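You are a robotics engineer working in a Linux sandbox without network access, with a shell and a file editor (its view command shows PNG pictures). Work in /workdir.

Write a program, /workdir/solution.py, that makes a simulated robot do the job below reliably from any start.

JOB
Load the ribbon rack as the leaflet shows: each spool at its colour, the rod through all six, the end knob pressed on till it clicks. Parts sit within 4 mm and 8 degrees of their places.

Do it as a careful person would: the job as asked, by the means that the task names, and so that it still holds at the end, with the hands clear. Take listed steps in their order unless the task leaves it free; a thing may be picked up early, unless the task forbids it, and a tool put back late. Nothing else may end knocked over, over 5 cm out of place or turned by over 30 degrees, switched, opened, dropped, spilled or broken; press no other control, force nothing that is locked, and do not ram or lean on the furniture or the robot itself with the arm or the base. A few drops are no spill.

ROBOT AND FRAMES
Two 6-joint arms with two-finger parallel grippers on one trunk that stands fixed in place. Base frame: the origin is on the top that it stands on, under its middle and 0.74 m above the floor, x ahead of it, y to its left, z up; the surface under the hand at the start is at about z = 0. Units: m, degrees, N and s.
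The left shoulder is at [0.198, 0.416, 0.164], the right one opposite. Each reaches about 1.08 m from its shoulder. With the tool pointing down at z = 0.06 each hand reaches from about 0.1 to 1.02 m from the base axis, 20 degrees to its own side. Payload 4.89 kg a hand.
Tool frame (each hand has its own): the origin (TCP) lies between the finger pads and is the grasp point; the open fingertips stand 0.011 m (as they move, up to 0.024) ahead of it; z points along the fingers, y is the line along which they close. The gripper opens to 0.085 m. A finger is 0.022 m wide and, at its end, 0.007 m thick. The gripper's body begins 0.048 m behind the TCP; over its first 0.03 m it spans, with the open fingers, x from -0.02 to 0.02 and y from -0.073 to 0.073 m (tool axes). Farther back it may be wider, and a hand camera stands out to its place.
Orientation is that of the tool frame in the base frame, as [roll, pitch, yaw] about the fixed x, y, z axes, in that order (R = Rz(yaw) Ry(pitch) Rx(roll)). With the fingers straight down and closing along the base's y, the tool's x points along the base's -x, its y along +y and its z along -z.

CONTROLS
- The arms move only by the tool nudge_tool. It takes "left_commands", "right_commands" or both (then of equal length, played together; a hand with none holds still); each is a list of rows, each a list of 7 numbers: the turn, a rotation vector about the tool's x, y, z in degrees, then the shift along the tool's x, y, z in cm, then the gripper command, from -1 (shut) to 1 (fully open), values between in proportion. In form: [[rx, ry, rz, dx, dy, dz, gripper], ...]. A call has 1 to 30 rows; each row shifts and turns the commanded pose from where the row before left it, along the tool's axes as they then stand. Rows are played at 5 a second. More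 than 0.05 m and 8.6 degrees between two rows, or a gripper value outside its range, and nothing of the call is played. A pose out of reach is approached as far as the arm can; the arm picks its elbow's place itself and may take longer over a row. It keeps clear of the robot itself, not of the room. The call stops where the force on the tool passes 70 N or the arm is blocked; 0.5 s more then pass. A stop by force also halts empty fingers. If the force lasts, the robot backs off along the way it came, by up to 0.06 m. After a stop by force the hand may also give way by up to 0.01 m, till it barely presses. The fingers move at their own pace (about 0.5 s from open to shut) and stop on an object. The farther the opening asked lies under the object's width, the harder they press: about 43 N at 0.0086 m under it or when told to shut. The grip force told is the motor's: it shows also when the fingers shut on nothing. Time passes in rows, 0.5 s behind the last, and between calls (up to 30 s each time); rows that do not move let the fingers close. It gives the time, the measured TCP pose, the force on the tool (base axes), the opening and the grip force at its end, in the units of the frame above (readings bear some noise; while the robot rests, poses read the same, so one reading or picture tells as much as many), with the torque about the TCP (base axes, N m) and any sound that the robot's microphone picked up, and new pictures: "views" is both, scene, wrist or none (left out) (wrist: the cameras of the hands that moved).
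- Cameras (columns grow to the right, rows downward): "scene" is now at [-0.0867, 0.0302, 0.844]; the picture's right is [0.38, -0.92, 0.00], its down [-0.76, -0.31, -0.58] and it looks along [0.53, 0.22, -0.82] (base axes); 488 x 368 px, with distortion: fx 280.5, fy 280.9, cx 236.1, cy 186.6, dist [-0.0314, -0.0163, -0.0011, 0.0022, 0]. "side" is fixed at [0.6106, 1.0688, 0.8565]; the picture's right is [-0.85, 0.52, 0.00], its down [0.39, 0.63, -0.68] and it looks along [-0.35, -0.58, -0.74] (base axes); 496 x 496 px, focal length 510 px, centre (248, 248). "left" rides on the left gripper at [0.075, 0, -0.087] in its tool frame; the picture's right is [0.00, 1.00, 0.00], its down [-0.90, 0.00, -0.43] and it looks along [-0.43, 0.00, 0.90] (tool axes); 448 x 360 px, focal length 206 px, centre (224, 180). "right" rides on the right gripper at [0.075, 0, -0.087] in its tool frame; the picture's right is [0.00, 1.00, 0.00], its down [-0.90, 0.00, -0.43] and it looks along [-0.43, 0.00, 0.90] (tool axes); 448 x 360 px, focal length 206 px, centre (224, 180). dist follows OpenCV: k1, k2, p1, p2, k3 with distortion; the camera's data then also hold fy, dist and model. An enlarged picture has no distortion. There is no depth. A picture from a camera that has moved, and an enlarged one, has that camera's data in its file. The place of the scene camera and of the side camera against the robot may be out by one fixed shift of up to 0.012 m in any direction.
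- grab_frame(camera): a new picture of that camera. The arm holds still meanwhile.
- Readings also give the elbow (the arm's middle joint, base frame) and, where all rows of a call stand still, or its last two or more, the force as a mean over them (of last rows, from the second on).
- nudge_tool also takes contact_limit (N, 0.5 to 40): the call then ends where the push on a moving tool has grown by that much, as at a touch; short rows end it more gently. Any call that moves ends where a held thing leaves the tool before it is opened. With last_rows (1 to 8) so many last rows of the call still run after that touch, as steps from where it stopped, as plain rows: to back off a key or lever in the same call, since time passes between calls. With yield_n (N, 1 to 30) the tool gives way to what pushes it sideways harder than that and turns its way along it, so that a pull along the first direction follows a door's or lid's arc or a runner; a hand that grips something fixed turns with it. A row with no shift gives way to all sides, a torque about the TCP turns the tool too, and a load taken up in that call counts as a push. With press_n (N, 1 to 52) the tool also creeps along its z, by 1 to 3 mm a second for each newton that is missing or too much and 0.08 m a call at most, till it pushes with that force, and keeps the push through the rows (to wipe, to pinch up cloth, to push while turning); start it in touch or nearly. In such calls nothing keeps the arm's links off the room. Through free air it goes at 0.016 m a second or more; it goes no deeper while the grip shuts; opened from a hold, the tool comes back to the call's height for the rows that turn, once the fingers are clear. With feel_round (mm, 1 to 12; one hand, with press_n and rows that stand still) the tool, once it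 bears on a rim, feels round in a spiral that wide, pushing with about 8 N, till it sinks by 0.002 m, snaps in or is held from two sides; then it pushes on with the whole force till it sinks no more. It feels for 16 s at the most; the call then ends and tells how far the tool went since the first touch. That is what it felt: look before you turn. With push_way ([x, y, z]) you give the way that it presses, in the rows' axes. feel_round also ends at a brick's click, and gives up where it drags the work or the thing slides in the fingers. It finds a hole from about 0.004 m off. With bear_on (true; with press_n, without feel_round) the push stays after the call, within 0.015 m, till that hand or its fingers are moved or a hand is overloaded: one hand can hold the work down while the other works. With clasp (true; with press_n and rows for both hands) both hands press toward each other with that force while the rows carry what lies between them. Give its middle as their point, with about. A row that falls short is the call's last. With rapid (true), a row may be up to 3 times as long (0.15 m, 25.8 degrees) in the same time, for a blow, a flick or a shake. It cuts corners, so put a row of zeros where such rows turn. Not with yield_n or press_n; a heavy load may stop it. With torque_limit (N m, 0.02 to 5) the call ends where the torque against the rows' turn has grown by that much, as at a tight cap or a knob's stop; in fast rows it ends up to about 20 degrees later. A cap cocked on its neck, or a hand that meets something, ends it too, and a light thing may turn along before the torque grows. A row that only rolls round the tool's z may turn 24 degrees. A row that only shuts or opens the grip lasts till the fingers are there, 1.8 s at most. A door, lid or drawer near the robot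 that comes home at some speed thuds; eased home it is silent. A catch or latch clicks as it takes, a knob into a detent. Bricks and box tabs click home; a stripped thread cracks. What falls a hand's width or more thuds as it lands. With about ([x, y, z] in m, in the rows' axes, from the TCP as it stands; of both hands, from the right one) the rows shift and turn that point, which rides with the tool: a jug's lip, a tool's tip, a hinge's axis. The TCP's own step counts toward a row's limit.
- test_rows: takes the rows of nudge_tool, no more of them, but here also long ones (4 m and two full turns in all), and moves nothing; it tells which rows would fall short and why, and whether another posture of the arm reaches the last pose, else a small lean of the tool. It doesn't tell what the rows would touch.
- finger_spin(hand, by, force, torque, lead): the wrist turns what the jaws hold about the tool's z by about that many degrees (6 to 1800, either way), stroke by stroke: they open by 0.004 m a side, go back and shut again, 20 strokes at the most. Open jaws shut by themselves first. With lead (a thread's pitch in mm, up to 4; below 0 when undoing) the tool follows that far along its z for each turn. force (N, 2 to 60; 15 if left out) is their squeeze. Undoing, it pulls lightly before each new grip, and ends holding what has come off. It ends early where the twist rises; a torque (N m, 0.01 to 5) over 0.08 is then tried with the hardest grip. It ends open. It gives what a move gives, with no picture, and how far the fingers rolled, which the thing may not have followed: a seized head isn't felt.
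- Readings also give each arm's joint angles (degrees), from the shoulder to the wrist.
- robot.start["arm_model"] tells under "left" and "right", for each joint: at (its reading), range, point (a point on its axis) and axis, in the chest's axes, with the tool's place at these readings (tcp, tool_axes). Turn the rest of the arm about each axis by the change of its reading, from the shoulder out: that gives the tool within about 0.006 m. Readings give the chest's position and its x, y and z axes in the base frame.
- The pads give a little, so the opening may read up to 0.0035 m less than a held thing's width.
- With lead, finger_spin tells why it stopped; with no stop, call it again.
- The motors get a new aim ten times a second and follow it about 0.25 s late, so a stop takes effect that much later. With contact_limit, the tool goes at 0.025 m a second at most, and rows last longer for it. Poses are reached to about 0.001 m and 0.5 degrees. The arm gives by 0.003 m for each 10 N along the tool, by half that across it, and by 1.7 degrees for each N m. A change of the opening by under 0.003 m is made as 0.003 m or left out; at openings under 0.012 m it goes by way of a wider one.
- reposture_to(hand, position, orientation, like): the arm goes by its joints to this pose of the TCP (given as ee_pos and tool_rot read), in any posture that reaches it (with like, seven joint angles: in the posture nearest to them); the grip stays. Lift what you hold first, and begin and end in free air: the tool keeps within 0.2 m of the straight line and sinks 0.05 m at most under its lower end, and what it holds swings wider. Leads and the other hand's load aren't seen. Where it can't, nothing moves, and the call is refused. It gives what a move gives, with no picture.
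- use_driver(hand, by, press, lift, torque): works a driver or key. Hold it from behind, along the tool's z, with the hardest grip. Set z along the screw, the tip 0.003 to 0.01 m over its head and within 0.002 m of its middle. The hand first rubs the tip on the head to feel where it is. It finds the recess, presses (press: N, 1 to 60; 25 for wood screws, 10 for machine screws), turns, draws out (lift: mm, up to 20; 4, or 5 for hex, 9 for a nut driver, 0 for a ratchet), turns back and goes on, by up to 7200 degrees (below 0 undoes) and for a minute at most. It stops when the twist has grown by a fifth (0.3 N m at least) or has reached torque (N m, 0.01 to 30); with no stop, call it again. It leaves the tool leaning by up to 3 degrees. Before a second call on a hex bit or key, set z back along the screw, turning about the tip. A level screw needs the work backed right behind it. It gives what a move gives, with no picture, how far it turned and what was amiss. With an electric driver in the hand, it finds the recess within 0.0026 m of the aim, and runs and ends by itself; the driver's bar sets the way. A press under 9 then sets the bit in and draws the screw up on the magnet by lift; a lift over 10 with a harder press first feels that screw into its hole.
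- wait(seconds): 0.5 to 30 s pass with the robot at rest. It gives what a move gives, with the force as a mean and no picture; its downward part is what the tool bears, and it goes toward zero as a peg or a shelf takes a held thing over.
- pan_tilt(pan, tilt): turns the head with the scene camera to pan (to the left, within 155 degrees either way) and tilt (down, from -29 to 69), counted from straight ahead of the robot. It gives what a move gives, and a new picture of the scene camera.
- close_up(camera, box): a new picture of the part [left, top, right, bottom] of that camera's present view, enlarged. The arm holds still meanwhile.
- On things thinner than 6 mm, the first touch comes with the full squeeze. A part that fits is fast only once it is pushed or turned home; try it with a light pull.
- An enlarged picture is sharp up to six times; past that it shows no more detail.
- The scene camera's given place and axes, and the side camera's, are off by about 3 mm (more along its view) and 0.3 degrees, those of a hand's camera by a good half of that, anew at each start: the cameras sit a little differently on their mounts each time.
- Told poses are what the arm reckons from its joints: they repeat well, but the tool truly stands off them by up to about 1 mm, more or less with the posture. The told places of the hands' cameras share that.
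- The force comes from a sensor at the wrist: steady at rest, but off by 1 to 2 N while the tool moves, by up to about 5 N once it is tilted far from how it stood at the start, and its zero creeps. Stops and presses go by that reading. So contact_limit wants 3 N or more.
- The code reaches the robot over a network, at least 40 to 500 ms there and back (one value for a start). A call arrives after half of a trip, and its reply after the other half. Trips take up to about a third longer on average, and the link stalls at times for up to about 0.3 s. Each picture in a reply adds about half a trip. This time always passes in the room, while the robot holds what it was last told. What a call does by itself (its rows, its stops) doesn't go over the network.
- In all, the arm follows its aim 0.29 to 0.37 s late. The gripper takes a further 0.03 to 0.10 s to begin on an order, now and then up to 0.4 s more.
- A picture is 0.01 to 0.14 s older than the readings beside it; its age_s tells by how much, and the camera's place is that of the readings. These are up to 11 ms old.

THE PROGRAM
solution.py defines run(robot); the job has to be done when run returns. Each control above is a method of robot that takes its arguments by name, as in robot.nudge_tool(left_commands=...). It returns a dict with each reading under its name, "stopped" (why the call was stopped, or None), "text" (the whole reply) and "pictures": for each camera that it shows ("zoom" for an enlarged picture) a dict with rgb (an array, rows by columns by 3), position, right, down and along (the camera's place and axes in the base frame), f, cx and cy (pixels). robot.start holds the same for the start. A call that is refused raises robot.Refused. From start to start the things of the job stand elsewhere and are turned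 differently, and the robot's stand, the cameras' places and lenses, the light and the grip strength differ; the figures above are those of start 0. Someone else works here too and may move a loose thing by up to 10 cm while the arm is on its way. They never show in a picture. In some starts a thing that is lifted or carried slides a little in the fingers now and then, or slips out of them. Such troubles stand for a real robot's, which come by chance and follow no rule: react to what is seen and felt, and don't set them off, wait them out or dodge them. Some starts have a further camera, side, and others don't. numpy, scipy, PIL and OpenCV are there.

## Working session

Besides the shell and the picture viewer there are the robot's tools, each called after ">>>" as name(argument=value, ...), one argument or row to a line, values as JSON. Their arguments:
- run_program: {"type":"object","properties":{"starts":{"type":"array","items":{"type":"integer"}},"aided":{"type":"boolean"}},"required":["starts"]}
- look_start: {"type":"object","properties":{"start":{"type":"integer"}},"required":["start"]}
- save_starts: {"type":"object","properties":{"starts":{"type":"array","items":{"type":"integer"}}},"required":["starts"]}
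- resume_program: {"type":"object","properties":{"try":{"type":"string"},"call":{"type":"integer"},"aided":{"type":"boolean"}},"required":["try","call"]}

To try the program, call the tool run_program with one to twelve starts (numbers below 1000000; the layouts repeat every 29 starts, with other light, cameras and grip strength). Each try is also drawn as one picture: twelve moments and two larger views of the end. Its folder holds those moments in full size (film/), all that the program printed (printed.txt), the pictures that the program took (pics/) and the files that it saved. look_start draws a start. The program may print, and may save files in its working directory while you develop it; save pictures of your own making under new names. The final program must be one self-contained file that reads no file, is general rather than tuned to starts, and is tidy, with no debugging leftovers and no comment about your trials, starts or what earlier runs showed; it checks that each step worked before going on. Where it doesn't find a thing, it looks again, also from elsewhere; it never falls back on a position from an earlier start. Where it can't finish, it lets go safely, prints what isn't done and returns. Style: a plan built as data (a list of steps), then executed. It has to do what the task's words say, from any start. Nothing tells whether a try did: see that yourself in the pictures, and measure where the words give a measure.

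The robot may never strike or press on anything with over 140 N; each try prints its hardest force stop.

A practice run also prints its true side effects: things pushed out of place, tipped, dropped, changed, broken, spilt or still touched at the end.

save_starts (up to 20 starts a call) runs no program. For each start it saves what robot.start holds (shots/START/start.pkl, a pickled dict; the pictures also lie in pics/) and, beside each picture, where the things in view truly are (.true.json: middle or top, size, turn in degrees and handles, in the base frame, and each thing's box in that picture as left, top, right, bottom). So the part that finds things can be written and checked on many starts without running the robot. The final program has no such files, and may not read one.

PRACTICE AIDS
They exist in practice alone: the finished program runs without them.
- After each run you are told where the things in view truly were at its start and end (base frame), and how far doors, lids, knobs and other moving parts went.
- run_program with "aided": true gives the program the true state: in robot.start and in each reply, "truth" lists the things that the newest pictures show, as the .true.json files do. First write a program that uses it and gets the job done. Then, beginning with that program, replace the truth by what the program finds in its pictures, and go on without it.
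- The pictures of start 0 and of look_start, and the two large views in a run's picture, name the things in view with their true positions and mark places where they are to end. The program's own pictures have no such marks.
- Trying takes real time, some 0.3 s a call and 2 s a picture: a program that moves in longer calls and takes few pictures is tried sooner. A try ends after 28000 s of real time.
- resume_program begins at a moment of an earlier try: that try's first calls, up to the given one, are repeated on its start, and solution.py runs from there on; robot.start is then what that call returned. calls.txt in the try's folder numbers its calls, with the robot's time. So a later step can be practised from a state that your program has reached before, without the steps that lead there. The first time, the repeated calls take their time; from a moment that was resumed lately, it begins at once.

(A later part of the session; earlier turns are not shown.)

View /workdir/runs/059_start495/film.png

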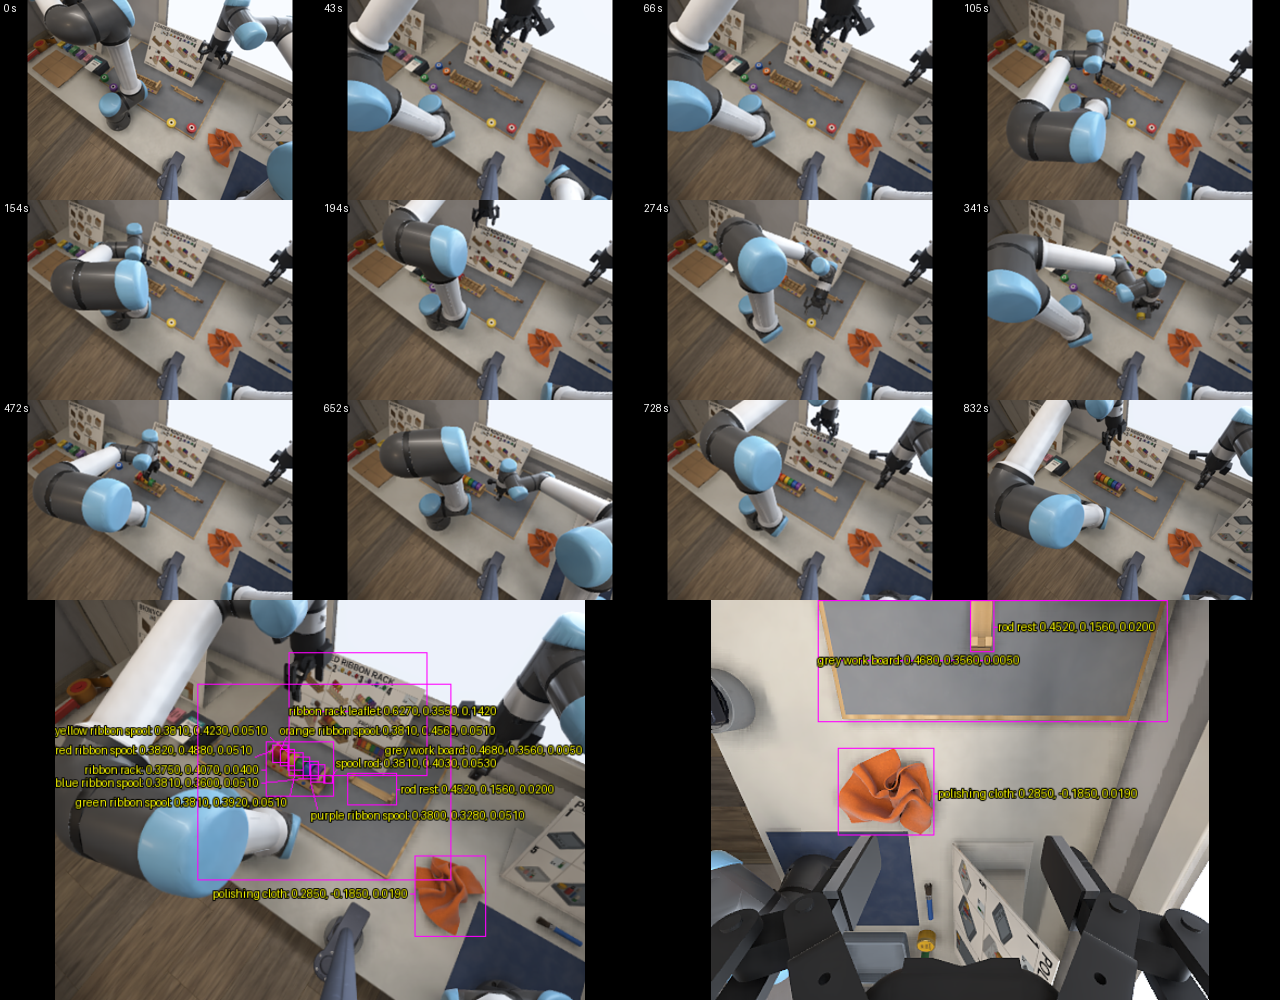

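>>> run_program(
  starts=[503,504,505,506,507,508,509,510,511],
)

```text
start 503: the program ran to its end; ended at 620 s after 391 calls; force stops 0; side effects: none; picture: runs/060_start503/film.png
truly, at the start (base frame, m): ribbon rack middle [0.31, 0.396, 0.04], turned -9.0 degrees; red ribbon spool middle [0.252, -0.005, 0.022], turned -126.0 degrees; orange ribbon spool middle [0.332, 0.556, 0.022], turned -75.0 degrees; yellow ribbon spool middle [0.205, 0.209, 0.022], turned -59.0 degrees; green ribbon spool middle [0.263, 0.671, 0.022], turned 83.0 degrees; blue ribbon spool middle [0.419, 0.643, 0.022], turned -159.0 degrees; purple ribbon spool middle [0.236, 0.561, 0.022], turned -48.0 degrees; spool rod middle [0.438, 0.122, 0.03], turned -180.0 degrees; rod end knob middle [0.437, 0.523, 0.02], turned -142.0 degrees; carton leaflet middle [0.516, 1.14, 0.133], turned -90.0 degrees; liner box middle [0.317, 1.05, 0.02], turned -2.0 degrees; washing soda box middle [0.317, 0.965, 0.018], turned 3.0 degrees; storage label middle [0.267, 0.825, 0.075], turned -90.0 degrees; label feeder middle [0.293, 0.825, 0.038], turned -90.0 degrees; rod rest middle [0.437, 0.124, 0.02], turned -90.0 degrees; polishing cloth middle [0.285, -0.185, 0.019], its own corners [[0.326, -0.287, 0.002], [0.292, -0.167, 0.001], [0.291, -0.086, 0.001], [0.172, -0.256, 0.001]], 35% lying open
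truly, at the end (base frame, m): ribbon rack middle [0.342, 0.342, 0.04], turned -90.0 degrees; red ribbon spool middle [0.349, 0.423, 0.051], turned 0.0 degrees; orange ribbon spool middle [0.348, 0.391, 0.051], turned 0.0 degrees; yellow ribbon spool middle [0.348, 0.359, 0.051], turned 0.0 degrees; green ribbon spool middle [0.348, 0.327, 0.051], turned 0.0 degrees; blue ribbon spool middle [0.348, 0.295, 0.051], turned 180.0 degrees; purple ribbon spool middle [0.348, 0.262, 0.051], turned 180.0 degrees; spool rod middle [0.348, 0.338, 0.053], turned 180.0 degrees; rod end knob middle [0.349, 0.46, 0.053], turned 0.0 degrees; ribbon rack leaflet middle [0.611, 0.324, 0.142], turned -90.0 degrees; grey work board middle [0.452, 0.324, 0.005], turned -90.0 degrees; polishing cloth middle [0.285, -0.185, 0.019], its own corners [[0.326, -0.287, 0.002], [0.292, -0.167, 0.001], [0.291, -0.086, 0.001], [0.172, -0.256, 0.001]], 35% lying open; rod rest middle [0.437, 0.124, 0.02], turned -90.0 degrees
The rack is loaded and the knob has clicked.

start 504: the program ran to its end; ended at 677 s after 388 calls; force stops 0; side effects: none; picture: runs/060_start504/film.png
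truly, at the start (base frame, m): ribbon rack middle [0.388, 0.373, 0.04], turned 28.0 degrees; red ribbon spool middle [0.202, -0.004, 0.02], turned -28.0 degrees; orange ribbon spool middle [0.363, 0.538, 0.022], turned 140.0 degrees; yellow ribbon spool middle [0.231, 0.119, 0.022], turned 33.0 degrees; green ribbon spool middle [0.292, 0.66, 0.022], turned -90.0 degrees; blue ribbon spool middle [0.409, 0.698, 0.022], turned 20.0 degrees; purple ribbon spool middle [0.206, 0.633, 0.021], turned -94.0 degrees; spool rod middle [0.458, 0.138, 0.03], turned 180.0 degrees; rod end knob middle [0.449, 0.5, 0.02], turned -122.0 degrees; storage label middle [0.267, 0.825, 0.075], turned -90.0 degrees; label feeder middle [0.293, 0.825, 0.038], turned -90.0 degrees; washing soda box middle [0.317, 0.965, 0.018], turned 3.0 degrees; liner box middle [0.317, 1.05, 0.02], turned -2.0 degrees; rod rest middle [0.457, 0.14, 0.02], turned -90.0 degrees; carton leaflet middle [0.516, 1.14, 0.133], turned -90.0 degrees; polishing cloth middle [0.285, -0.185, 0.019], its own corners [[0.326, -0.287, 0.002], [0.292, -0.167, 0.001], [0.291, -0.086, 0.001], [0.172, -0.256, 0.001]], 35% lying open
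truly, at the end (base frame, m): ribbon rack middle [0.363, 0.345, 0.04], turned -90.0 degrees; red ribbon spool middle [0.369, 0.425, 0.051], turned 0.0 degrees; orange ribbon spool middle [0.369, 0.393, 0.051], turned 180.0 degrees; yellow ribbon spool middle [0.369, 0.36, 0.051], turned 180.0 degrees; green ribbon spool middle [0.369, 0.328, 0.051], turned 180.0 degrees; blue ribbon spool middle [0.369, 0.297, 0.051], turned 0.0 degrees; purple ribbon spool middle [0.368, 0.264, 0.051], turned 180.0 degrees; spool rod middle [0.369, 0.34, 0.053], turned 180.0 degrees; rod end knob middle [0.37, 0.463, 0.053], turned 0.0 degrees; ribbon rack leaflet middle [0.631, 0.34, 0.142], turned -90.0 degrees; grey work board middle [0.472, 0.34, 0.005], turned -90.0 degrees; polishing cloth middle [0.285, -0.185, 0.019], its own corners [[0.326, -0.287, 0.002], [0.292, -0.167, 0.001], [0.291, -0.086, 0.001], [0.172, -0.256, 0.001]], 35% lying open; rod rest middle [0.458, 0.14, 0.02], turned -89.0 degrees
The rack is loaded and the knob has clicked.

start 505: the program ran to its end; ended at 670 s after 421 calls; force stops 0; side effects: none; picture: runs/060_start505/film.png
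truly, at the start (base frame, m): ribbon rack middle [0.346, 0.36, 0.04], turned -90.0 degrees; red ribbon spool middle [0.313, -0.033, 0.022], turned -104.0 degrees; orange ribbon spool middle [0.39, 0.612, 0.022], turned -176.0 degrees; yellow ribbon spool middle [0.247, 0.1, 0.022], turned -155.0 degrees; green ribbon spool middle [0.3, 0.702, 0.022], turned -175.0 degrees; blue ribbon spool middle [0.398, 0.729, 0.022], turned -87.0 degrees; purple ribbon spool middle [0.278, 0.604, 0.022], turned -116.0 degrees; spool rod middle [0.458, 0.138, 0.03], turned 180.0 degrees; rod end knob middle [0.481, 0.529, 0.02], turned 43.0 degrees; rod rest middle [0.457, 0.14, 0.02], turned -90.0 degrees; grey work board middle [0.472, 0.34, 0.005], turned -90.0 degrees; polishing cloth middle [0.285, -0.185, 0.019], its own corners [[0.326, -0.287, 0.002], [0.292, -0.167, 0.001], [0.291, -0.086, 0.001], [0.172, -0.256, 0.001]], 35% lying open; ribbon rack leaflet middle [0.631, 0.34, 0.142], turned -90.0 degrees; storage label middle [0.267, 0.825, 0.075], turned -90.0 degrees; label feeder middle [0.293, 0.825, 0.038], turned -90.0 degrees
truly, at the end (base frame, m): ribbon rack middle [0.345, 0.363, 0.04], turned -90.0 degrees; red ribbon spool middle [0.351, 0.445, 0.051], turned 180.0 degrees; orange ribbon spool middle [0.351, 0.413, 0.051], turned 180.0 degrees; yellow ribbon spool middle [0.351, 0.381, 0.051], turned 0.0 degrees; green ribbon spool middle [0.351, 0.349, 0.051], turned 180.0 degrees; blue ribbon spool middle [0.351, 0.317, 0.051], turned 180.0 degrees; purple ribbon spool middle [0.35, 0.284, 0.051], turned 180.0 degrees; spool rod middle [0.351, 0.359, 0.053], turned 180.0 degrees; rod end knob middle [0.351, 0.482, 0.053], turned 180.0 degrees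; ribbon rack leaflet middle [0.631, 0.34, 0.142], turned -90.0 degrees; grey work board middle [0.472, 0.34, 0.005], turned -90.0 degrees; polishing cloth middle [0.285, -0.185, 0.019], its own corners [[0.326, -0.287, 0.002], [0.292, -0.167, 0.001], [0.291, -0.086, 0.001], [0.172, -0.256, 0.001]], 35% lying open; rod rest middle [0.457, 0.14, 0.02], turned -90.0 degrees
Could not press the knob on at the red end: the knob has slipped out of the fingers.
The rack is loaded and the knob has clicked.

start 506: the program ran to its end; ended at 661 s after 419 calls; force stops 0; side effects: none; picture: runs/060_start506/film.png
truly, at the start (base frame, m): ribbon rack middle [0.388, 0.419, 0.04], turned 29.0 degrees; red ribbon spool middle [0.307, -0.006, 0.022], turned -146.0 degrees; orange ribbon spool middle [0.382, 0.56, 0.022], turned -90.0 degrees; yellow ribbon spool middle [0.321, 0.083, 0.022], turned -115.0 degrees; green ribbon spool middle [0.204, 0.638, 0.02], turned -123.0 degrees; blue ribbon spool middle [0.385, 0.692, 0.022], turned 71.0 degrees; purple ribbon spool middle [0.292, 0.56, 0.022], turned -90.0 degrees; spool rod middle [0.458, 0.138, 0.03], turned 180.0 degrees; rod end knob middle [0.491, 0.571, 0.02], turned 90.0 degrees; rod rest middle [0.457, 0.14, 0.02], turned -90.0 degrees; ribbon rack leaflet middle [0.631, 0.34, 0.142], turned -90.0 degrees; grey work board middle [0.472, 0.34, 0.005], turned -90.0 degrees; polishing cloth middle [0.285, -0.185, 0.019], its own corners [[0.326, -0.287, 0.002], [0.292, -0.167, 0.001], [0.291, -0.086, 0.001], [0.172, -0.256, 0.001]], 35% lying open; storage label middle [0.267, 0.825, 0.075], turned -90.0 degrees; label feeder middle [0.293, 0.825, 0.038], turned -90.0 degrees
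truly, at the end (base frame, m): ribbon rack middle [0.361, 0.36, 0.04], turned -90.0 degrees; red ribbon spool middle [0.368, 0.441, 0.051], turned 180.0 degrees; orange ribbon spool middle [0.367, 0.409, 0.051], turned 0.0 degrees; yellow ribbon spool middle [0.367, 0.377, 0.051], turned 0.0 degrees; green ribbon spool middle [0.367, 0.344, 0.051], turned 180.0 degrees; blue ribbon spool middle [0.367, 0.313, 0.051], turned 0.0 degrees; purple ribbon spool middle [0.366, 0.281, 0.051], turned 180.0 degrees; spool rod middle [0.367, 0.356, 0.053], turned 180.0 degrees; rod end knob middle [0.368, 0.479, 0.053], turned 180.0 degrees; ribbon rack leaflet middle [0.631, 0.34, 0.142], turned -90.0 degrees; grey work board middle [0.472, 0.34, 0.005], turned -90.0 degrees; polishing cloth middle [0.285, -0.185, 0.019], its own corners [[0.326, -0.287, 0.002], [0.292, -0.167, 0.001], [0.291, -0.086, 0.001], [0.172, -0.256, 0.001]], 35% lying open; rod rest middle [0.458, 0.14, 0.02], turned -89.0 degrees
The rack is loaded and the knob has clicked.

start 507: the program ran to its end; ended at 588 s after 397 calls; force stops 0; side effects: none; picture: runs/060_start507/film.png
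truly, at the start (base frame, m): ribbon rack middle [0.35, 0.373, 0.04], turned 160.0 degrees; red ribbon spool middle [0.227, 0.028, 0.022], turned -4.0 degrees; orange ribbon spool middle [0.388, 0.509, 0.022], turned 72.0 degrees; yellow ribbon spool middle [0.313, 0.078, 0.022], turned 116.0 degrees; green ribbon spool middle [0.22, 0.653, 0.022], turned -55.0 degrees; blue ribbon spool middle [0.403, 0.699, 0.022], turned -122.0 degrees; purple ribbon spool middle [0.285, 0.56, 0.022], turned 167.0 degrees; spool rod middle [0.45, 0.109, 0.03], turned -180.0 degrees; rod end knob middle [0.449, 0.58, 0.02], turned -105.0 degrees; rod rest middle [0.45, 0.111, 0.02], turned -90.0 degrees; ribbon rack leaflet middle [0.622, 0.312, 0.142], turned -90.0 degrees; grey work board middle [0.464, 0.311, 0.005], turned -90.0 degrees; polishing cloth middle [0.285, -0.185, 0.019], its own corners [[0.326, -0.287, 0.002], [0.292, -0.167, 0.001], [0.291, -0.086, 0.001], [0.172, -0.256, 0.001]], 35% lying open; storage label middle [0.267, 0.825, 0.075], turned -90.0 degrees
truly, at the end (base frame, m): ribbon rack middle [0.36, 0.315, 0.04], turned -90.0 degrees; red ribbon spool middle [0.367, 0.396, 0.051], turned 0.0 degrees; orange ribbon spool middle [0.367, 0.362, 0.051], turned 180.0 degrees; yellow ribbon spool middle [0.366, 0.332, 0.051], turned 180.0 degrees; green ribbon spool middle [0.366, 0.298, 0.051], turned 180.0 degrees; blue ribbon spool middle [0.366, 0.268, 0.051], turned 180.0 degrees; purple ribbon spool middle [0.366, 0.236, 0.051], turned 0.0 degrees; spool rod middle [0.366, 0.311, 0.053], turned 180.0 degrees; rod end knob middle [0.367, 0.434, 0.053], turned 180.0 degrees; ribbon rack leaflet middle [0.622, 0.312, 0.142], turned -90.0 degrees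; grey work board middle [0.464, 0.311, 0.005], turned -90.0 degrees; rod rest middle [0.45, 0.111, 0.02], turned -90.0 degrees; polishing cloth middle [0.285, -0.185, 0.019], its own corners [[0.326, -0.287, 0.002], [0.292, -0.167, 0.001], [0.291, -0.086, 0.001], [0.172, -0.256, 0.001]], 35% lying open
The rack is loaded and the knob has clicked.

start 508: the program ran to its end; ended at 568 s after 395 calls; force stops 0; side effects: none; picture: runs/060_start508/film.png
truly, at the start (base frame, m): ribbon rack middle [0.363, 0.376, 0.04], turned 149.0 degrees; red ribbon spool middle [0.239, -0.014, 0.022], turned 124.0 degrees; orange ribbon spool middle [0.385, 0.528, 0.022], turned 157.0 degrees; yellow ribbon spool middle [0.195, 0.183, 0.019], turned 105.0 degrees; green ribbon spool middle [0.26, 0.646, 0.022], turned -95.0 degrees; blue ribbon spool middle [0.426, 0.717, 0.022], turned 92.0 degrees; purple ribbon spool middle [0.284, 0.561, 0.022], turned -90.0 degrees; spool rod middle [0.453, 0.139, 0.03], turned -180.0 degrees; rod end knob middle [0.447, 0.523, 0.02], turned 175.0 degrees; storage label middle [0.267, 0.825, 0.075], turned -90.0 degrees; label feeder middle [0.293, 0.825, 0.038], turned -90.0 degrees; rod rest middle [0.452, 0.142, 0.02], turned -90.0 degrees; washing soda box middle [0.317, 0.965, 0.018], turned 3.0 degrees; liner box middle [0.317, 1.05, 0.02], turned -2.0 degrees; carton leaflet middle [0.516, 1.14, 0.133], turned -90.0 degrees; polishing cloth middle [0.285, -0.185, 0.019], its own corners [[0.326, -0.287, 0.002], [0.292, -0.167, 0.001], [0.291, -0.086, 0.001], [0.172, -0.256, 0.001]], 35% lying open
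truly, at the end (base frame, m): ribbon rack middle [0.371, 0.327, 0.04], turned -102.0 degrees; red ribbon spool middle [0.393, 0.405, 0.051], turned 168.0 degrees; orange ribbon spool middle [0.386, 0.374, 0.051], turned 168.0 degrees; yellow ribbon spool middle [0.38, 0.342, 0.051], turned 168.0 degrees; green ribbon spool middle [0.373, 0.311, 0.051], turned 168.0 degrees; blue ribbon spool middle [0.367, 0.28, 0.051], turned -12.0 degrees; purple ribbon spool middle [0.36, 0.248, 0.051], turned 168.0 degrees; spool rod middle [0.375, 0.322, 0.053], turned 168.0 degrees; rod end knob middle [0.4, 0.442, 0.053], turned -12.0 degrees; ribbon rack leaflet middle [0.625, 0.343, 0.142], turned -90.0 degrees; grey work board middle [0.466, 0.342, 0.005], turned -90.0 degrees; polishing cloth middle [0.285, -0.185, 0.019], its own corners [[0.326, -0.287, 0.002], [0.292, -0.167, 0.001], [0.291, -0.086, 0.001], [0.172, -0.256, 0.001]], 35% lying open; rod rest middle [0.452, 0.142, 0.02], turned -90.0 degrees
The rack is loaded and the knob has clicked.

start 509: the program ran to its end; ended at 655 s after 387 calls; force stops 0; side effects: none; picture: runs/060_start509/film.png
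truly, at the start (base frame, m): ribbon rack middle [0.375, 0.352, 0.04], turned -20.0 degrees; red ribbon spool middle [0.198, -0.011, 0.022], turned 8.0 degrees; orange ribbon spool middle [0.371, 0.483, 0.022], turned -164.0 degrees; yellow ribbon spool middle [0.174, 0.167, 0.019], turned -62.0 degrees; green ribbon spool middle [0.22, 0.649, 0.022], turned -108.0 degrees; blue ribbon spool middle [0.343, 0.657, 0.022], turned 146.0 degrees; purple ribbon spool middle [0.274, 0.512, 0.022], turned -96.0 degrees; spool rod middle [0.437, 0.125, 0.03], turned 179.0 degrees; rod end knob middle [0.469, 0.545, 0.02], turned 95.0 degrees; storage label middle [0.267, 0.825, 0.075], turned -90.0 degrees; rod rest middle [0.436, 0.128, 0.02], turned -91.0 degrees; label feeder middle [0.293, 0.825, 0.038], turned -90.0 degrees; washing soda box middle [0.317, 0.965, 0.018], turned 3.0 degrees; liner box middle [0.317, 1.05, 0.02], turned -2.0 degrees; polishing cloth middle [0.285, -0.185, 0.019], its own corners [[0.326, -0.287, 0.002], [0.292, -0.167, 0.001], [0.291, -0.086, 0.001], [0.172, -0.256, 0.001]], 35% lying open; grey work board middle [0.455, 0.328, 0.005], turned -91.0 degrees
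truly, at the end (base frame, m): ribbon rack middle [0.362, 0.306, 0.04], turned -104.0 degrees; red ribbon spool middle [0.387, 0.383, 0.051], turned -14.0 degrees; orange ribbon spool middle [0.379, 0.352, 0.051], turned 166.0 degrees; yellow ribbon spool middle [0.372, 0.321, 0.051], turned -14.0 degrees; green ribbon spool middle [0.364, 0.29, 0.051], turned 166.0 degrees; blue ribbon spool middle [0.357, 0.259, 0.051], turned 166.0 degrees; purple ribbon spool middle [0.349, 0.228, 0.051], turned 166.0 degrees; spool rod middle [0.367, 0.301, 0.053], turned 166.0 degrees; rod end knob middle [0.396, 0.42, 0.053], turned 166.0 degrees; ribbon rack leaflet middle [0.614, 0.324, 0.142], turned -91.0 degrees; grey work board middle [0.455, 0.328, 0.005], turned -91.0 degrees; polishing cloth middle [0.285, -0.185, 0.019], its own corners [[0.326, -0.287, 0.002], [0.292, -0.167, 0.001], [0.291, -0.086, 0.001], [0.172, -0.256, 0.001]], 35% lying open; rod rest middle [0.436, 0.128, 0.02], turned -91.0 degrees
The rack is loaded and the knob has clicked.

start 510: the program ran to its end; ended at 621 s after 413 calls; force stops 0; side effects: none; picture: runs/060_start510/film.png
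truly, at the start (base frame, m): ribbon rack middle [0.393, 0.373, 0.04], turned 167.0 degrees; red ribbon spool middle [0.306, -0.032, 0.022], turned -141.0 degrees; orange ribbon spool middle [0.426, 0.581, 0.022], turned 22.0 degrees; yellow ribbon spool middle [0.213, 0.167, 0.022], turned -124.0 degrees; green ribbon spool middle [0.263, 0.638, 0.022], turned -93.0 degrees; blue ribbon spool middle [0.372, 0.7, 0.022], turned -29.0 degrees; purple ribbon spool middle [0.269, 0.546, 0.022], turned 52.0 degrees; spool rod middle [0.458, 0.138, 0.03], turned 180.0 degrees; rod end knob middle [0.449, 0.468, 0.02], turned -94.0 degrees; rod rest middle [0.457, 0.14, 0.02], turned -90.0 degrees; ribbon rack leaflet middle [0.631, 0.34, 0.142], turned -90.0 degrees; grey work board middle [0.472, 0.34, 0.005], turned -90.0 degrees; storage label middle [0.267, 0.825, 0.075], turned -90.0 degrees; label feeder middle [0.293, 0.825, 0.038], turned -90.0 degrees; polishing cloth middle [0.285, -0.185, 0.019], its own corners [[0.326, -0.287, 0.002], [0.292, -0.167, 0.001], [0.291, -0.086, 0.001], [0.172, -0.256, 0.001]], 35% lying open
truly, at the end (base frame, m): ribbon rack middle [0.352, 0.342, 0.04], turned -90.0 degrees; red ribbon spool middle [0.359, 0.423, 0.051], turned 180.0 degrees; orange ribbon spool middle [0.358, 0.391, 0.051], turned 0.0 degrees; yellow ribbon spool middle [0.358, 0.359, 0.051], turned 0.0 degrees; green ribbon spool middle [0.358, 0.327, 0.051], turned 180.0 degrees; blue ribbon spool middle [0.358, 0.294, 0.051], turned 0.0 degrees; purple ribbon spool middle [0.358, 0.263, 0.051], turned 0.0 degrees; spool rod middle [0.358, 0.338, 0.053], turned 180.0 degrees; rod end knob middle [0.359, 0.46, 0.053], turned 180.0 degrees; ribbon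 rack leaflet middle [0.631, 0.34, 0.142], turned -90.0 degrees; grey work board middle [0.472, 0.34, 0.005], turned -90.0 degrees; polishing cloth middle [0.285, -0.185, 0.019], its own corners [[0.326, -0.287, 0.002], [0.292, -0.167, 0.001], [0.291, -0.086, 0.001], [0.172, -0.256, 0.001]], 35% lying open; rod rest middle [0.457, 0.14, 0.02], turned -90.0 degrees
Could not stand the rack where both ends can be reached: the left hand touched something on its way in.
The rack is loaded and the knob has clicked.

start 511: the program ran to its end; ended at 796 s after 456 calls; force stops 0; side effects: none; picture: runs/060_start511/film.png
truly, at the start (base frame, m): ribbon rack middle [0.276, 0.374, 0.04], turned 2.0 degrees; red ribbon spool middle [0.208, 0.017, 0.022], turned -111.0 degrees; orange ribbon spool middle [0.372, 0.472, 0.022], turned 85.0 degrees; yellow ribbon spool middle [0.21, 0.222, 0.022], turned -48.0 degrees; green ribbon spool middle [0.217, 0.653, 0.022], turned -87.0 degrees; blue ribbon spool middle [0.33, 0.68, 0.022], turned -51.0 degrees; purple ribbon spool middle [0.226, 0.471, 0.022], turned 104.0 degrees; spool rod middle [0.407, 0.139, 0.03], turned -177.0 degrees; rod end knob middle [0.383, 0.598, 0.02], turned 12.0 degrees; storage label middle [0.267, 0.825, 0.075], turned -90.0 degrees; label feeder middle [0.293, 0.825, 0.038], turned -90.0 degrees; washing soda box middle [0.317, 0.965, 0.018], turned 3.0 degrees; rod rest middle [0.406, 0.141, 0.02], turned -87.0 degrees; liner box middle [0.317, 1.05, 0.02], turned -2.0 degrees; ribbon rack leaflet middle [0.57, 0.349, 0.142], turned -87.0 degrees; polishing cloth middle [0.285, -0.185, 0.019], its own corners [[0.326, -0.287, 0.002], [0.292, -0.167, 0.001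], [0.291, -0.086, 0.001], [0.172, -0.256, 0.001]], 35% lying open
truly, at the end (base frame, m): ribbon rack middle [0.335, 0.312, 0.04], turned -99.0 degrees; red ribbon spool middle [0.354, 0.39, 0.051], turned -9.0 degrees; orange ribbon spool middle [0.349, 0.357, 0.051], turned 171.0 degrees; yellow ribbon spool middle [0.344, 0.326, 0.051], turned 171.0 degrees; green ribbon spool middle [0.339, 0.294, 0.051], turned 171.0 degrees; blue ribbon spool middle [0.334, 0.262, 0.051], turned 171.0 degrees; purple ribbon spool middle [0.329, 0.23, 0.051], turned -9.0 degrees; spool rod middle [0.34, 0.306, 0.053], turned 171.0 degrees; rod end knob middle [0.36, 0.427, 0.053], turned 171.0 degrees; ribbon rack leaflet middle [0.57, 0.349, 0.142], turned -87.0 degrees; grey work board middle [0.412, 0.342, 0.005], turned -87.0 degrees; rod rest middle [0.406, 0.141, 0.02], turned -87.0 degrees; polishing cloth middle [0.285, -0.185, 0.019], its own corners [[0.326, -0.287, 0.002], [0.292, -0.167, 0.001], [0.291, -0.086, 0.001], [0.172, -0.256, 0.001]], 35% lying open
Could not put the yellow spool at its dot: the yellow spool has slipped out of the fingers.
The rack is loaded and the knob has clicked.
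```

```bash
cd /workdir && sed -n 1,75p solution.py; grep -n -i "start [0-9]\|trial\|debug\|earlier\|TODO\|hack\|runs\?\b" solution.py | head -20
cat > /tmp/unused.py <<'E'
import ast,collections,re
src=open('/workdir/solution.py').read(); t=ast.parse(src)
names=collections.Counter(re.findall(r'[A-Za-z_]\w*',src))
for n in ast.walk(t):
    if isinstance(n,(ast.FunctionDef,ast.ClassDef)) and names[n.name]<2: print('unused def',n.name,n.lineno)
    if isinstance(n,ast.Name) and isinstance(n.ctx,ast.Store) and names[n.id]<2: print('unused name',n.id,n.lineno)
    if isinstance(n,ast.Attribute) and isinstance(n.ctx,ast.Store) and names[n.attr]<2: print('unused attr',n.attr,n.lineno)
    if isinstance(n,(ast.Import,ast.ImportFrom)):
        for a in n.names:
            k=(a.asname or a.name).split('.')[0]
            if names[k]<2: print('unused import',k)
for f in ast.walk(t):
    if isinstance(f,ast.FunctionDef):
        loads={n.id for n in ast.walk(f) if isinstance(n,ast.Name) and isinstance(n.ctx,ast.Load)}
        for n in ast.walk(f):
            if isinstance(n,ast.Name) and isinstance(n.ctx,ast.Store) and n.id not in loads and n.id!='_': print('local unused',f.name,n.id,n.lineno)
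        for a in f.args.args:
            if a.arg not in loads and a.arg not in('self','_'): print('arg unused',f.name,a.arg)
E
python3 /tmp/unused.py
```

```text
"""Load the ribbon rack: six spools at their colours, the rod through them, the end knob pressed on.

The hand cameras find every part and measure it again right before it is gripped or fitted.
A model of both arms and of the table decides which hand does a step and how it is held.
Poses are 4 x 4 matrices in the base frame; lengths are in metres, angles in degrees.
"""
import collections
import contextlib
import copy
import itertools
import math
import re

import cv2
import numpy as np
from scipy.spatial.transform import Rotation

MM = 0.001
UP = np.array([0.0, 0.0, 1.0])
HANDS = ("left", "right")
OTHER = {"left": "right", "right": "left"}
COLOURS = ("red", "orange", "yellow", "green", "blue", "purple")

# The ranges of hue, saturation and brightness (the board's grey is 1) of each tint.
TINTS = {
    "red": ((340, 370), (0.35, 2), (0.08, 9)), "orange": ((11, 29), (0.53, 2), (0.15, 9)),
    "yellow": ((40, 72), (0.33, 2), (0.15, 9)), "green": ((90, 170), (0.2, 2), (0.08, 9)),
    "blue": ((195, 243), (0.28, 2), (0.08, 9)), "purple": ((252, 320), (0.2, 2), (0.08, 9)),
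    "wood": ((27, 44), (0.24, 2), (0.33, 9)), "brown": ((4, 27), (0.24, 0.76), (0.06, 1.3)),
    "paper": ((-90, 450), (-1, 0.2), (1.25, 9)), "dark": ((-90, 450), (-1, 2), (0.001, 0.65))}

# Where a picture's red is overexposed, the warm tints look yellower and paler.
GLARE_TINTS = {"orange": ((11, 48), (0.47, 2), (0.15, 9)), "yellow": ((48, 80), (0.33, 2), (0.15, 9)),
               "wood": ((27, 64), (0.2, 2), (0.33, 9))}

# The board's red, green and blue against those of the room's other greys.
BOARD_BLUISHNESS = np.array([0.97, 1.0, 1.05])

# The work board and the leaflet that leans on it.
BOARD_DEPTH, BOARD_WIDTH, BOARD_TOP = 0.52, 0.78, 9 * MM
LEAFLET_WIDTH, LEAFLET_LENGTH, LEAFLET_SLOPE = 0.42, 0.30, 63

# The rack's frame lies on the board under the rod's middle; x runs from red to purple.
SLOT_X = {colour: (i - 2.5) * 32.2 * MM for i, colour in enumerate(COLOURS)}
DOT_Y, DOT_Z, DOT_RADIUS = -42 * MM, 11.6 * MM, 6.9 * MM
PLATE_INNER, PLATE_OUTER, PLATE_TOP, PLATE_HALF_WIDTH = 95 * MM, 107 * MM, 62 * MM, 33 * MM
HOLE_Z, SEAT_Z, DIVIDER_TOP, RAIL_HALF_WIDTH = 44.3 * MM, 41.6 * MM, 30 * MM, 27 * MM

# Round parts have z as their axis. The knob's z points out of its bore, the rod's out of its tip.
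SPOOL_RADIUS, SPOOL_HALF, RING_OUTER, RING_INNER = 28 * MM, 13 * MM, 15 * MM, 9 * MM
KNOB_RADIUS, KNOB_HALF, KNOB_CHAMFER = 11 * MM, 11 * MM, 12.7 * MM
KNOB_PROFILE = np.array([(-11, 7), (-7, 11), (10, 11), (11, 10)]) * MM
ROD_RADIUS, ROD_SHAFT, ROD_LENGTH, ROD_CONE, REST_AXIS_Z = 4.75 * MM, 227 * MM, 249 * MM, 9 * MM, 21 * MM

# The width at which each part is gripped, and how far the fingers open for it.
WIDTH = {"rack": 2 * RAIL_HALF_WIDTH, "rod": 2 * ROD_RADIUS, "knob": 2 * KNOB_RADIUS,
         **dict.fromkeys(COLOURS, 2 * SPOOL_RADIUS)}
OPENING = {"rack": 76 * MM, "rod": 30 * MM, "knob": 46 * MM, **dict.fromkeys(COLOURS, 76 * MM)}

# The gripper and its camera, in the tool frame.
FULL_OPENING, FINGER_HALF = 85 * MM, 11 * MM
CAMERA_PLACE, CLEAR_SIGHT = np.array([0.075, 0.0, -0.087]), np.array([-0.2, 0.0, 0.98])
CLEAR_SLOPES = np.array([(-0.55, -0.9), (0.25, 0.9)])


class Trouble(Exception):
    """A step did not work; the message says what was seen or felt."""


class NoRoom(Trouble):
    """No pose serves for what was to be done."""


def title(name):
    return f"{name} spool" if name in COLOURS else name
43:# The rack's frame lies on the board under the rod's middle; x runs from red to purple.
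1535:        earlier = self.knob_pictures[-3:] if distance(pose, before) < 8 * MM else []
1536:        self.knob_pictures = [*earlier, picture]
1537:        if not earlier or angle_between(axis(pose), axis(before)) < 20:
2108:def run(robot):
unused def run 2108
```

```bash
cd /workdir && sed -n 1,325p src/i_job.py
```

```text
# ---------------------------------------------------------------- the steps of the job

class Job(Worker):
    """Each step looks at how things stand, does what is left of it and checks the result."""

    HELD_PRESS, MOST_PRESS = 25.0, 55.0

    def undone(self):
        """What the job still lacks, in words."""
        fitted = self.table.fitted
        lacks = [f"the {colour} spool is not in its slot" for colour in COLOURS if colour not in fitted]
        lacks += ["the rod is not through"] * int(self.table.rod_out() > 2.5 * MM)
        return lacks + ["the knob has not clicked onto the rod"] * ("knob" not in fitted or not self.body.clicked)

    # Finding things.

    def find_work(self):
        table, pictures = self.table, []
        if table.board is not None:
            return
        for hand in HANDS:
            self.gather(hand)
        for x, y in ((0.3, 0.35), (0.34, 0.15), (0.36, 0.55)):
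            for hand, side in (("right", -1), ("left", 1)):
                self.travel(hand, downward(x, side * y, self.HIGH))
                pictures.append(self.eyes.wide(hand))
            board = find_board(pictures)
            leaflet = None if board is None else find_leaflet(pictures, board)
            if leaflet is not None:
                table.board, table.leaflet = board, leaflet
                return
        raise Trouble("the board and its leaflet are not to be seen")

    def overviews(self):
        """Ever more pictures, with the area to search in them and the match to ask for.

        First come the board's halves from two sides, then wide pictures of the table around it.
        """
        board, around_it, wide = self.table.area(0.06), self.table.area(0.32), []
        corners = np.array([(x, y, 0) for x in (-0.175, 0.175) for y in (-0.225, 0.225)])

        def stands(yaw, lean, spread):
            for y in (-spread, spread):
                points = corners + (np.mean(board[0]), np.mean(board[1]) + y, BOARD_TOP)
                with contextlib.suppress(NoRoom):
                    yield self.face(points, 0.44, yaws=yaw + np.array([0, -25, 25]), leans=(lean,)), points

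        for view in ((0, 0, 0.2), (180, 15, 0.3)):
            pictures = [self.eyes.close(hand, points) for hand, points in stands(*view)]
            if pictures:
                yield pictures, board, self.FAIR_MATCH
        for hand, _ in itertools.chain(stands(90, 0, 0.12), stands(-90, 0, 0.4), stands(-90, 0, 0.12)):
            wide.append(self.eyes.wide(hand))
            yield wide[-1:], around_it, self.CLOSE_MATCH
        yield from (([picture], around_it, self.FAIR_MATCH) for picture in wide)

    def seek(self, names):
        """Look over the table until all the named parts are found, first where no close look has missed them."""
        table, missing = self.table, list(names)
        table.surveyed = False
        for pictures, area, least in self.overviews():
            for name in list(missing):
                pose = self.locate(name, pictures, area, least)
                if pose is not None:
                    table.loose[name] = pose
                    missing.remove(name)
            if not missing:
                return
        table.not_at.clear()
        raise Trouble(f"the {title(missing[0])} is not to be seen")

    def calibrate(self, hand):
        """Learn how the hand's camera sits on its mount, from the rack's dots seen from all sides."""
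        if hand in self.eyes.checked:
            return
        self.inspect("rack", 0.26, hands=[hand])
        rack = self.table.pose("rack")
        dots, pictures = key_points("rack", rack), []
        options = self.planner.views(hand, dots, 0.24, range(0, 360, 15), (0, -25, 25))
        for yaw in (-135, -45, 45, 135):
            wanted = downward(0, 0, 0, yaw)
            pose, = self.planner.cheapest([(cost + np.linalg.norm(rotation_between(pose, wanted)) / 25, pose)
                                           for cost, pose in options], "look at the rack")
            self.travel(hand, pose)
            pictures.append(self.eyes.close(hand, dots))
        rack, found, mount = fit(pictures, shapes_of("rack"), rack, (0.01, 0.01, 0.5 * MM, 0, 0, 3), 6 * MM,
                                 mount_freedom=(2 * MM,) * 3 + (0.2,) * 3)
        if np.mean(found) < 0.7:
            raise Trouble("the views of the rack do not agree")
        self.table.loose["rack"], self.eyes.mount[hand] = rack, mount
        self.eyes.checked.add(hand)

    def find_rack(self):
        self.seek(["rack"])

    def find_parts(self):
        """See what is in the rack and find every other part."""
        table = self.table
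        self.review_slots()
        if "rest" in table.loose and "rod" not in table.loose and "knob" not in table.fitted:
            self.review_rod()
        missing = [name for name in ("rod", "knob", *COLOURS) if name not in table.fitted]
        if missing:
            self.seek(missing)
        if "rest" not in table.loose:
            rod = table.pose("rod")
            x, y, _ = place(rod @ shift(z=-ROD_LENGTH / 2))
            table.loose["rest"] = frame((x, y, BOARD_TOP), UP, np.cross(axis(rod), UP))
        table.surveyed = True

    def review_slots(self):
        """See from above which spools sit in their slots."""
        table = self.table
        rack = table.pose("rack")
        points = np.vstack([key_points("rack", rack)] + [key_points(name, rack @ seat(name)) for name in COLOURS])
        picture = self.look(points, 0.27, dislike=above(apply(rack, [0, -0.03, 0])))
        self.refit_rack([picture])
        rack = table.pose("rack")
        for colour in COLOURS:
            pose, found, _ = fit([picture], shapes_of(colour, 1), rack @ seat(colour),
                                 (2 * MM, 2 * MM, MM, 0, 3, 3), 5 * MM, rack[:3, :3])
            if found[0] > 0.4 and distance(pose, rack @ seat(colour)) < 4.5 * MM:
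                table.fitted[colour] = seat(colour)
                table.loose.pop(colour, None)
            elif "rod" not in table.fitted:
                table.fitted.pop(colour, None)

    def review_rod(self, other_stays=False):
        """See with the right hand's camera whether the rod is in the rack, and how far."""
        table = self.table
        rack, out = table.pose("rack"), min(table.rod_out(), 0.15)
        head = rack @ ROD_HOME @ shift(z=-out) @ ROD_HEAD
        picture = self.look(np.vstack([key_points("knob", head @ shift(z=-0.02)), key_points("rack", rack)[2:]]), 0.24,
                            hands=["right"], other_stays=other_stays,
                            dislike=above(apply(rack, [PLATE_OUTER + 0.02, -0.03, 0])))
        self.refit_rack([picture])
        rack = table.pose("rack")
        guesses = [rack @ ROD_HOME @ shift(z=-z) for z in np.arange(0, out + 0.03, 0.01)]
        rod = find_on_axis("rod", [picture], guesses, rack)
        if rod is None:
            table.fitted.pop("rod", None)
        else:
            table.fitted["rod"] = inverse(rack) @ rod
            table.loose.pop("rod", None)

    # The rack and the spools.

    def turn_rack(self):
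        """Stand the empty rack across the board, its purple end to the right, where both ends can be reached."""
        for _ in range(4):
            move = None if self.table.fitted else self.planner.rack_move()
            if move is None:
                return
            hand, grip, goal = move
            if self.take(hand, "rack", grip):
                self.rise(hand, 0.02)
                self.set_down(hand, goal)
            self.inspect("rack")
        raise Trouble("the rack does not come to stand where both its ends can be reached")

    def pick_up(self, name, ways):
        """Take a spool or the knob in a way that leads to its place; while there is none, set it down better."""
        for _ in range(7):
            way = self.planner.taking(name, ways())
            if way is None:
                self.inspect(name)
                way = self.planner.taking(name, ways())
            hand, grip, stand = way or self.planner.freeing(name)
            if self.take(hand, name, grip, look=way is not None, askew=way is None):
                self.rise(hand, 0.035)
                if stand is None:
                    return hand
                self.set_down(hand, stand)
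        raise Trouble(f"the {title(name)} does not stay in place")

    def load_spool(self, colour):
        """Stand the spool on its rim, take it from above and lower it into the slot at its dot."""
        body, table = self.body, self.table
        if colour in table.fitted:
            return
        hand = self.pick_up(colour, lambda: self.planner.seatings(colour))
        if not any(self.lower_spool(hand, colour) for _ in range(4)):
            raise Trouble(f"the {colour} spool does not go down into its slot")
        self.release(hand, 0.068)
        table.fitted[colour] = seat(colour)
        body.slide(hand, raised(body.aim[hand], 0.03), 0.01)
        self.rise(hand, 0.05)

    def lower_spool(self, hand, colour):
        """Measure the held spool and the rack in one picture and lower the spool. Returns whether it is seated."""
        body, table = self.body, self.table
        over = self.planner.over_slot(colour, table.pose("rack"))
        self.travel(hand, raised(over, 0.074), [over])
        tool, dots = body.pose(hand), key_points("rack", table.pose("rack"))
        near = dots[np.argsort(np.linalg.norm(dots - place(tool @ shift(0.045)), axis=1))[:4]]
        picture = self.eyes.close(hand, np.vstack([near, key_points(colour, tool @ body.held[hand][1])]), 8 * MM)
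        self.refit_spool(hand, picture)
        if self.refit_rack([picture], 2) > 5 * MM:
            return False
        rack, (_, held) = table.pose("rack"), body.held[hand]
        goal = with_part_at(frame(place(rack @ seat(colour)), over[:3, 0] @ rack[:3, 0] * rack[:3, 0]),
                            frame(place(held), axis(held) * axis(held)[0]))
        clear_of_plate = moved(goal, 1.5 * MM * goal[:3, 0] * (colour in ("red", "purple")))
        self.approach(hand, raised(clear_of_plate, 0.06))
        if not body.feel(hand, raised(clear_of_plate, 0.021), 4.0):
            self.settle(hand, raised(goal, 0.021))
            body.feel(hand, raised(body.aim[hand], -0.026), 4.0, 2.5 * MM)
        if self.way_to(hand, goal, -UP) < 3 * MM:
            return True
        body.slide(hand, raised(body.aim[hand], 0.06), 0.015)
        return False

    def check_spools(self):
        if "rod" not in self.table.fitted:
            self.review_slots()
        for colour in COLOURS:
            if colour not in self.table.fitted:
                raise Trouble(f"the {colour} spool does not sit in its slot")

    # The rod.

    def start_rod(self):
        """Take the rod by its shaft and slide its first half in from the purple end."""
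        table = self.table
        if "rod" in table.fitted:
            return
        heading = yaw_of(frame((0, 0, 0), UP, axis(table.pose("rod"))))
        self.inspect("rod", 0.24, hands=["right"], yaws=heading + np.array([-110, -90, -70, 70, 90, 110]))
        grip, hold = self.planner.rod_taking()
        self.take("right", "rod", grip, look=False)
        self.rise("right", 0.03)
        if not any(self.insert_rod(hold, drop) for drop in (0.5 * MM, 2 * MM, -MM)):
            raise Trouble("the rod does not slide in")
        table.fitted["rod"] = inverse(table.pose("rack")) @ self.release("right", OPENING["rod"])
        self.way_out.clear()
        self.rise("right", 0.05)

    def insert_rod(self, hold, drop):
        """Slide the held rod in, this much under the holes' middle. Returns whether it went in."""
        body = self.body
        self.line_up_rod(hold)
        self.brace_rack()
        rack, (_, held) = self.table.pose("rack"), body.held["right"]
        before = with_part_at(raised(rack @ on_rod_axis(PLATE_OUTER + 4 * MM), -drop), held)
        inside = moved(before, -(Planner.ROD_FIRST_DEPTH + 4 * MM) * rack[:3, 0])
        self.way_out["right"] = moved(before, 0.016 * rack[:3, 0])
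        if not body.feel("right", before, self.TOUCH):
            self.settle("right", before, 0.6 * MM, place(held))
            body.feel("right", moved(body.aim["right"], place(inside) - place(before)), 8.0)
        if self.way_to("right", inside, -rack[:3, 0]) < 0.02:
            return True
        body.slide("right", self.way_out["right"], 8 * MM)
        self.way_out.clear()
        self.unbrace_rack()
        return False

    def line_up_rod(self, hold):
        """Hold the rod before the purple plate and measure it against the rack with the other hand's camera."""
        body, table = self.body, self.table
        rack = table.pose("rack")
        before, inside = self.planner.threading(rack, *hold)
        self.travel("right", raised(before, 0.03), [before, inside])
        self.approach("right", before)
        tool = body.pose("right")
        rod = tool @ body.held["right"][1]
        shaft = apply(rod, line((0, 0, -0.13), (0, 0, 0), 8))
        wood = solids_of("rest", table.pose("rest")) + solids_of("rack", rack)

        def dislike(camera):
            sight = unit(shaft - camera)
            behind = as_balls(line(shaft + 0.01 * sight, shaft + 0.08 * sight, 8).reshape(-1, 3))
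            return 3 * np.abs(sight @ axis(rod)).mean() + 2 * (room_around(behind, wood) < 0.012)

        pictures = [self.look(np.vstack([shaft, key_points("rack", rack)[2:]]), 0.22, hands=["left"], other_stays=True,
                              dislike=dislike, yaws=range(0, 360, 15), leans=leans)
                    for leans in ((0, 12), (-25, -35, 50, 60))]
        self.refit_rack(pictures, 4)
        rod, found, _ = fit(pictures, lambda _: [("wood", 1, rod_end(0.13)), ("wood", 1, rod_end(0.02))], rod,
                            (5 * MM, 3 * MM, 8 * MM, 0.7, 3, 0), 0.012, frame(place(rod), axis(rod), UP)[:3, :3])
        if np.mean(found) < 0.5:
            raise Trouble("the rod does not lie in the fingers as it was taken")
        body.hold("right", "rod", inverse(tool) @ rod)

    def brace_rack(self):
        """Set the left fingers behind the red plate, on both sides of its hole, unless they are there."""
        rack = self.table.pose("rack")
        brace, clear = (moved(self.planner.brace(rack), -gap * rack[:3, 0]) for gap in (1.5 * MM, 9.5 * MM))
        if distance(self.body.aim["left"], brace) > 8 * MM:
            self.body.set_opening("left", OPENING["rod"])
            self.travel("left", raised(clear, Planner.HOVER), [clear], other_stays=True)
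            self.approach("left", clear)
            self.body.feel("left", brace, self.TOUCH, 2 * MM)

    def unbrace_rack(self):
        self.body.slide("left", moved(self.body.aim["left"], -8 * MM * self.table.pose("rack")[:3, 0]), 4 * MM)
        self.rise("left", Planner.HOVER)

    def push_rod(self):
        """Take the rod by its head and push it on, held level, until the head lies on the purple plate."""
        body, table = self.body, self.table
        if table.rod_out() < 2.5 * MM:
            return
        self.brace_rack()
        self.review_rod(other_stays=True)
        rack, grip = table.pose("rack"), self.planner.head_grip(table.pose("rod"))
        body.set_opening("right", OPENING["knob"])
        self.travel("right", raised(grip, 0.05), [grip], other_stays=True)
        self.approach("right", grip)
        self.settle("right", grip, 0.6 * MM)
        self.shut("right", "knob")
        inward = -rack[:3, 0]
        home, aim = (moved(pose, table.rod_out() * inward) for pose in (body.pose("right"), body.aim["right"]))
        for aside, drop in ((0, 0.5), (0, 1.5), (0, -1), (1, 0.5), (-1, 0.5), (0, 2.5)):
            goal = moved(aim, rack[:3, :3] @ [-4 * MM, aside * MM, -drop * MM])
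            body.feel("right", goal, 12.0)
            out = self.way_to("right", home, inward)
            table.fitted["rod"] = ROD_HOME @ shift(z=-max(out, 0))
            if out < 1.5 * MM:
                break
            body.slide("right", moved(goal, -(out + 0.012) * inward), 5 * MM)
        body.set_opening("right", OPENING["knob"])
        self.unbrace_rack()
        self.rise("right", Planner.HOVER)
```

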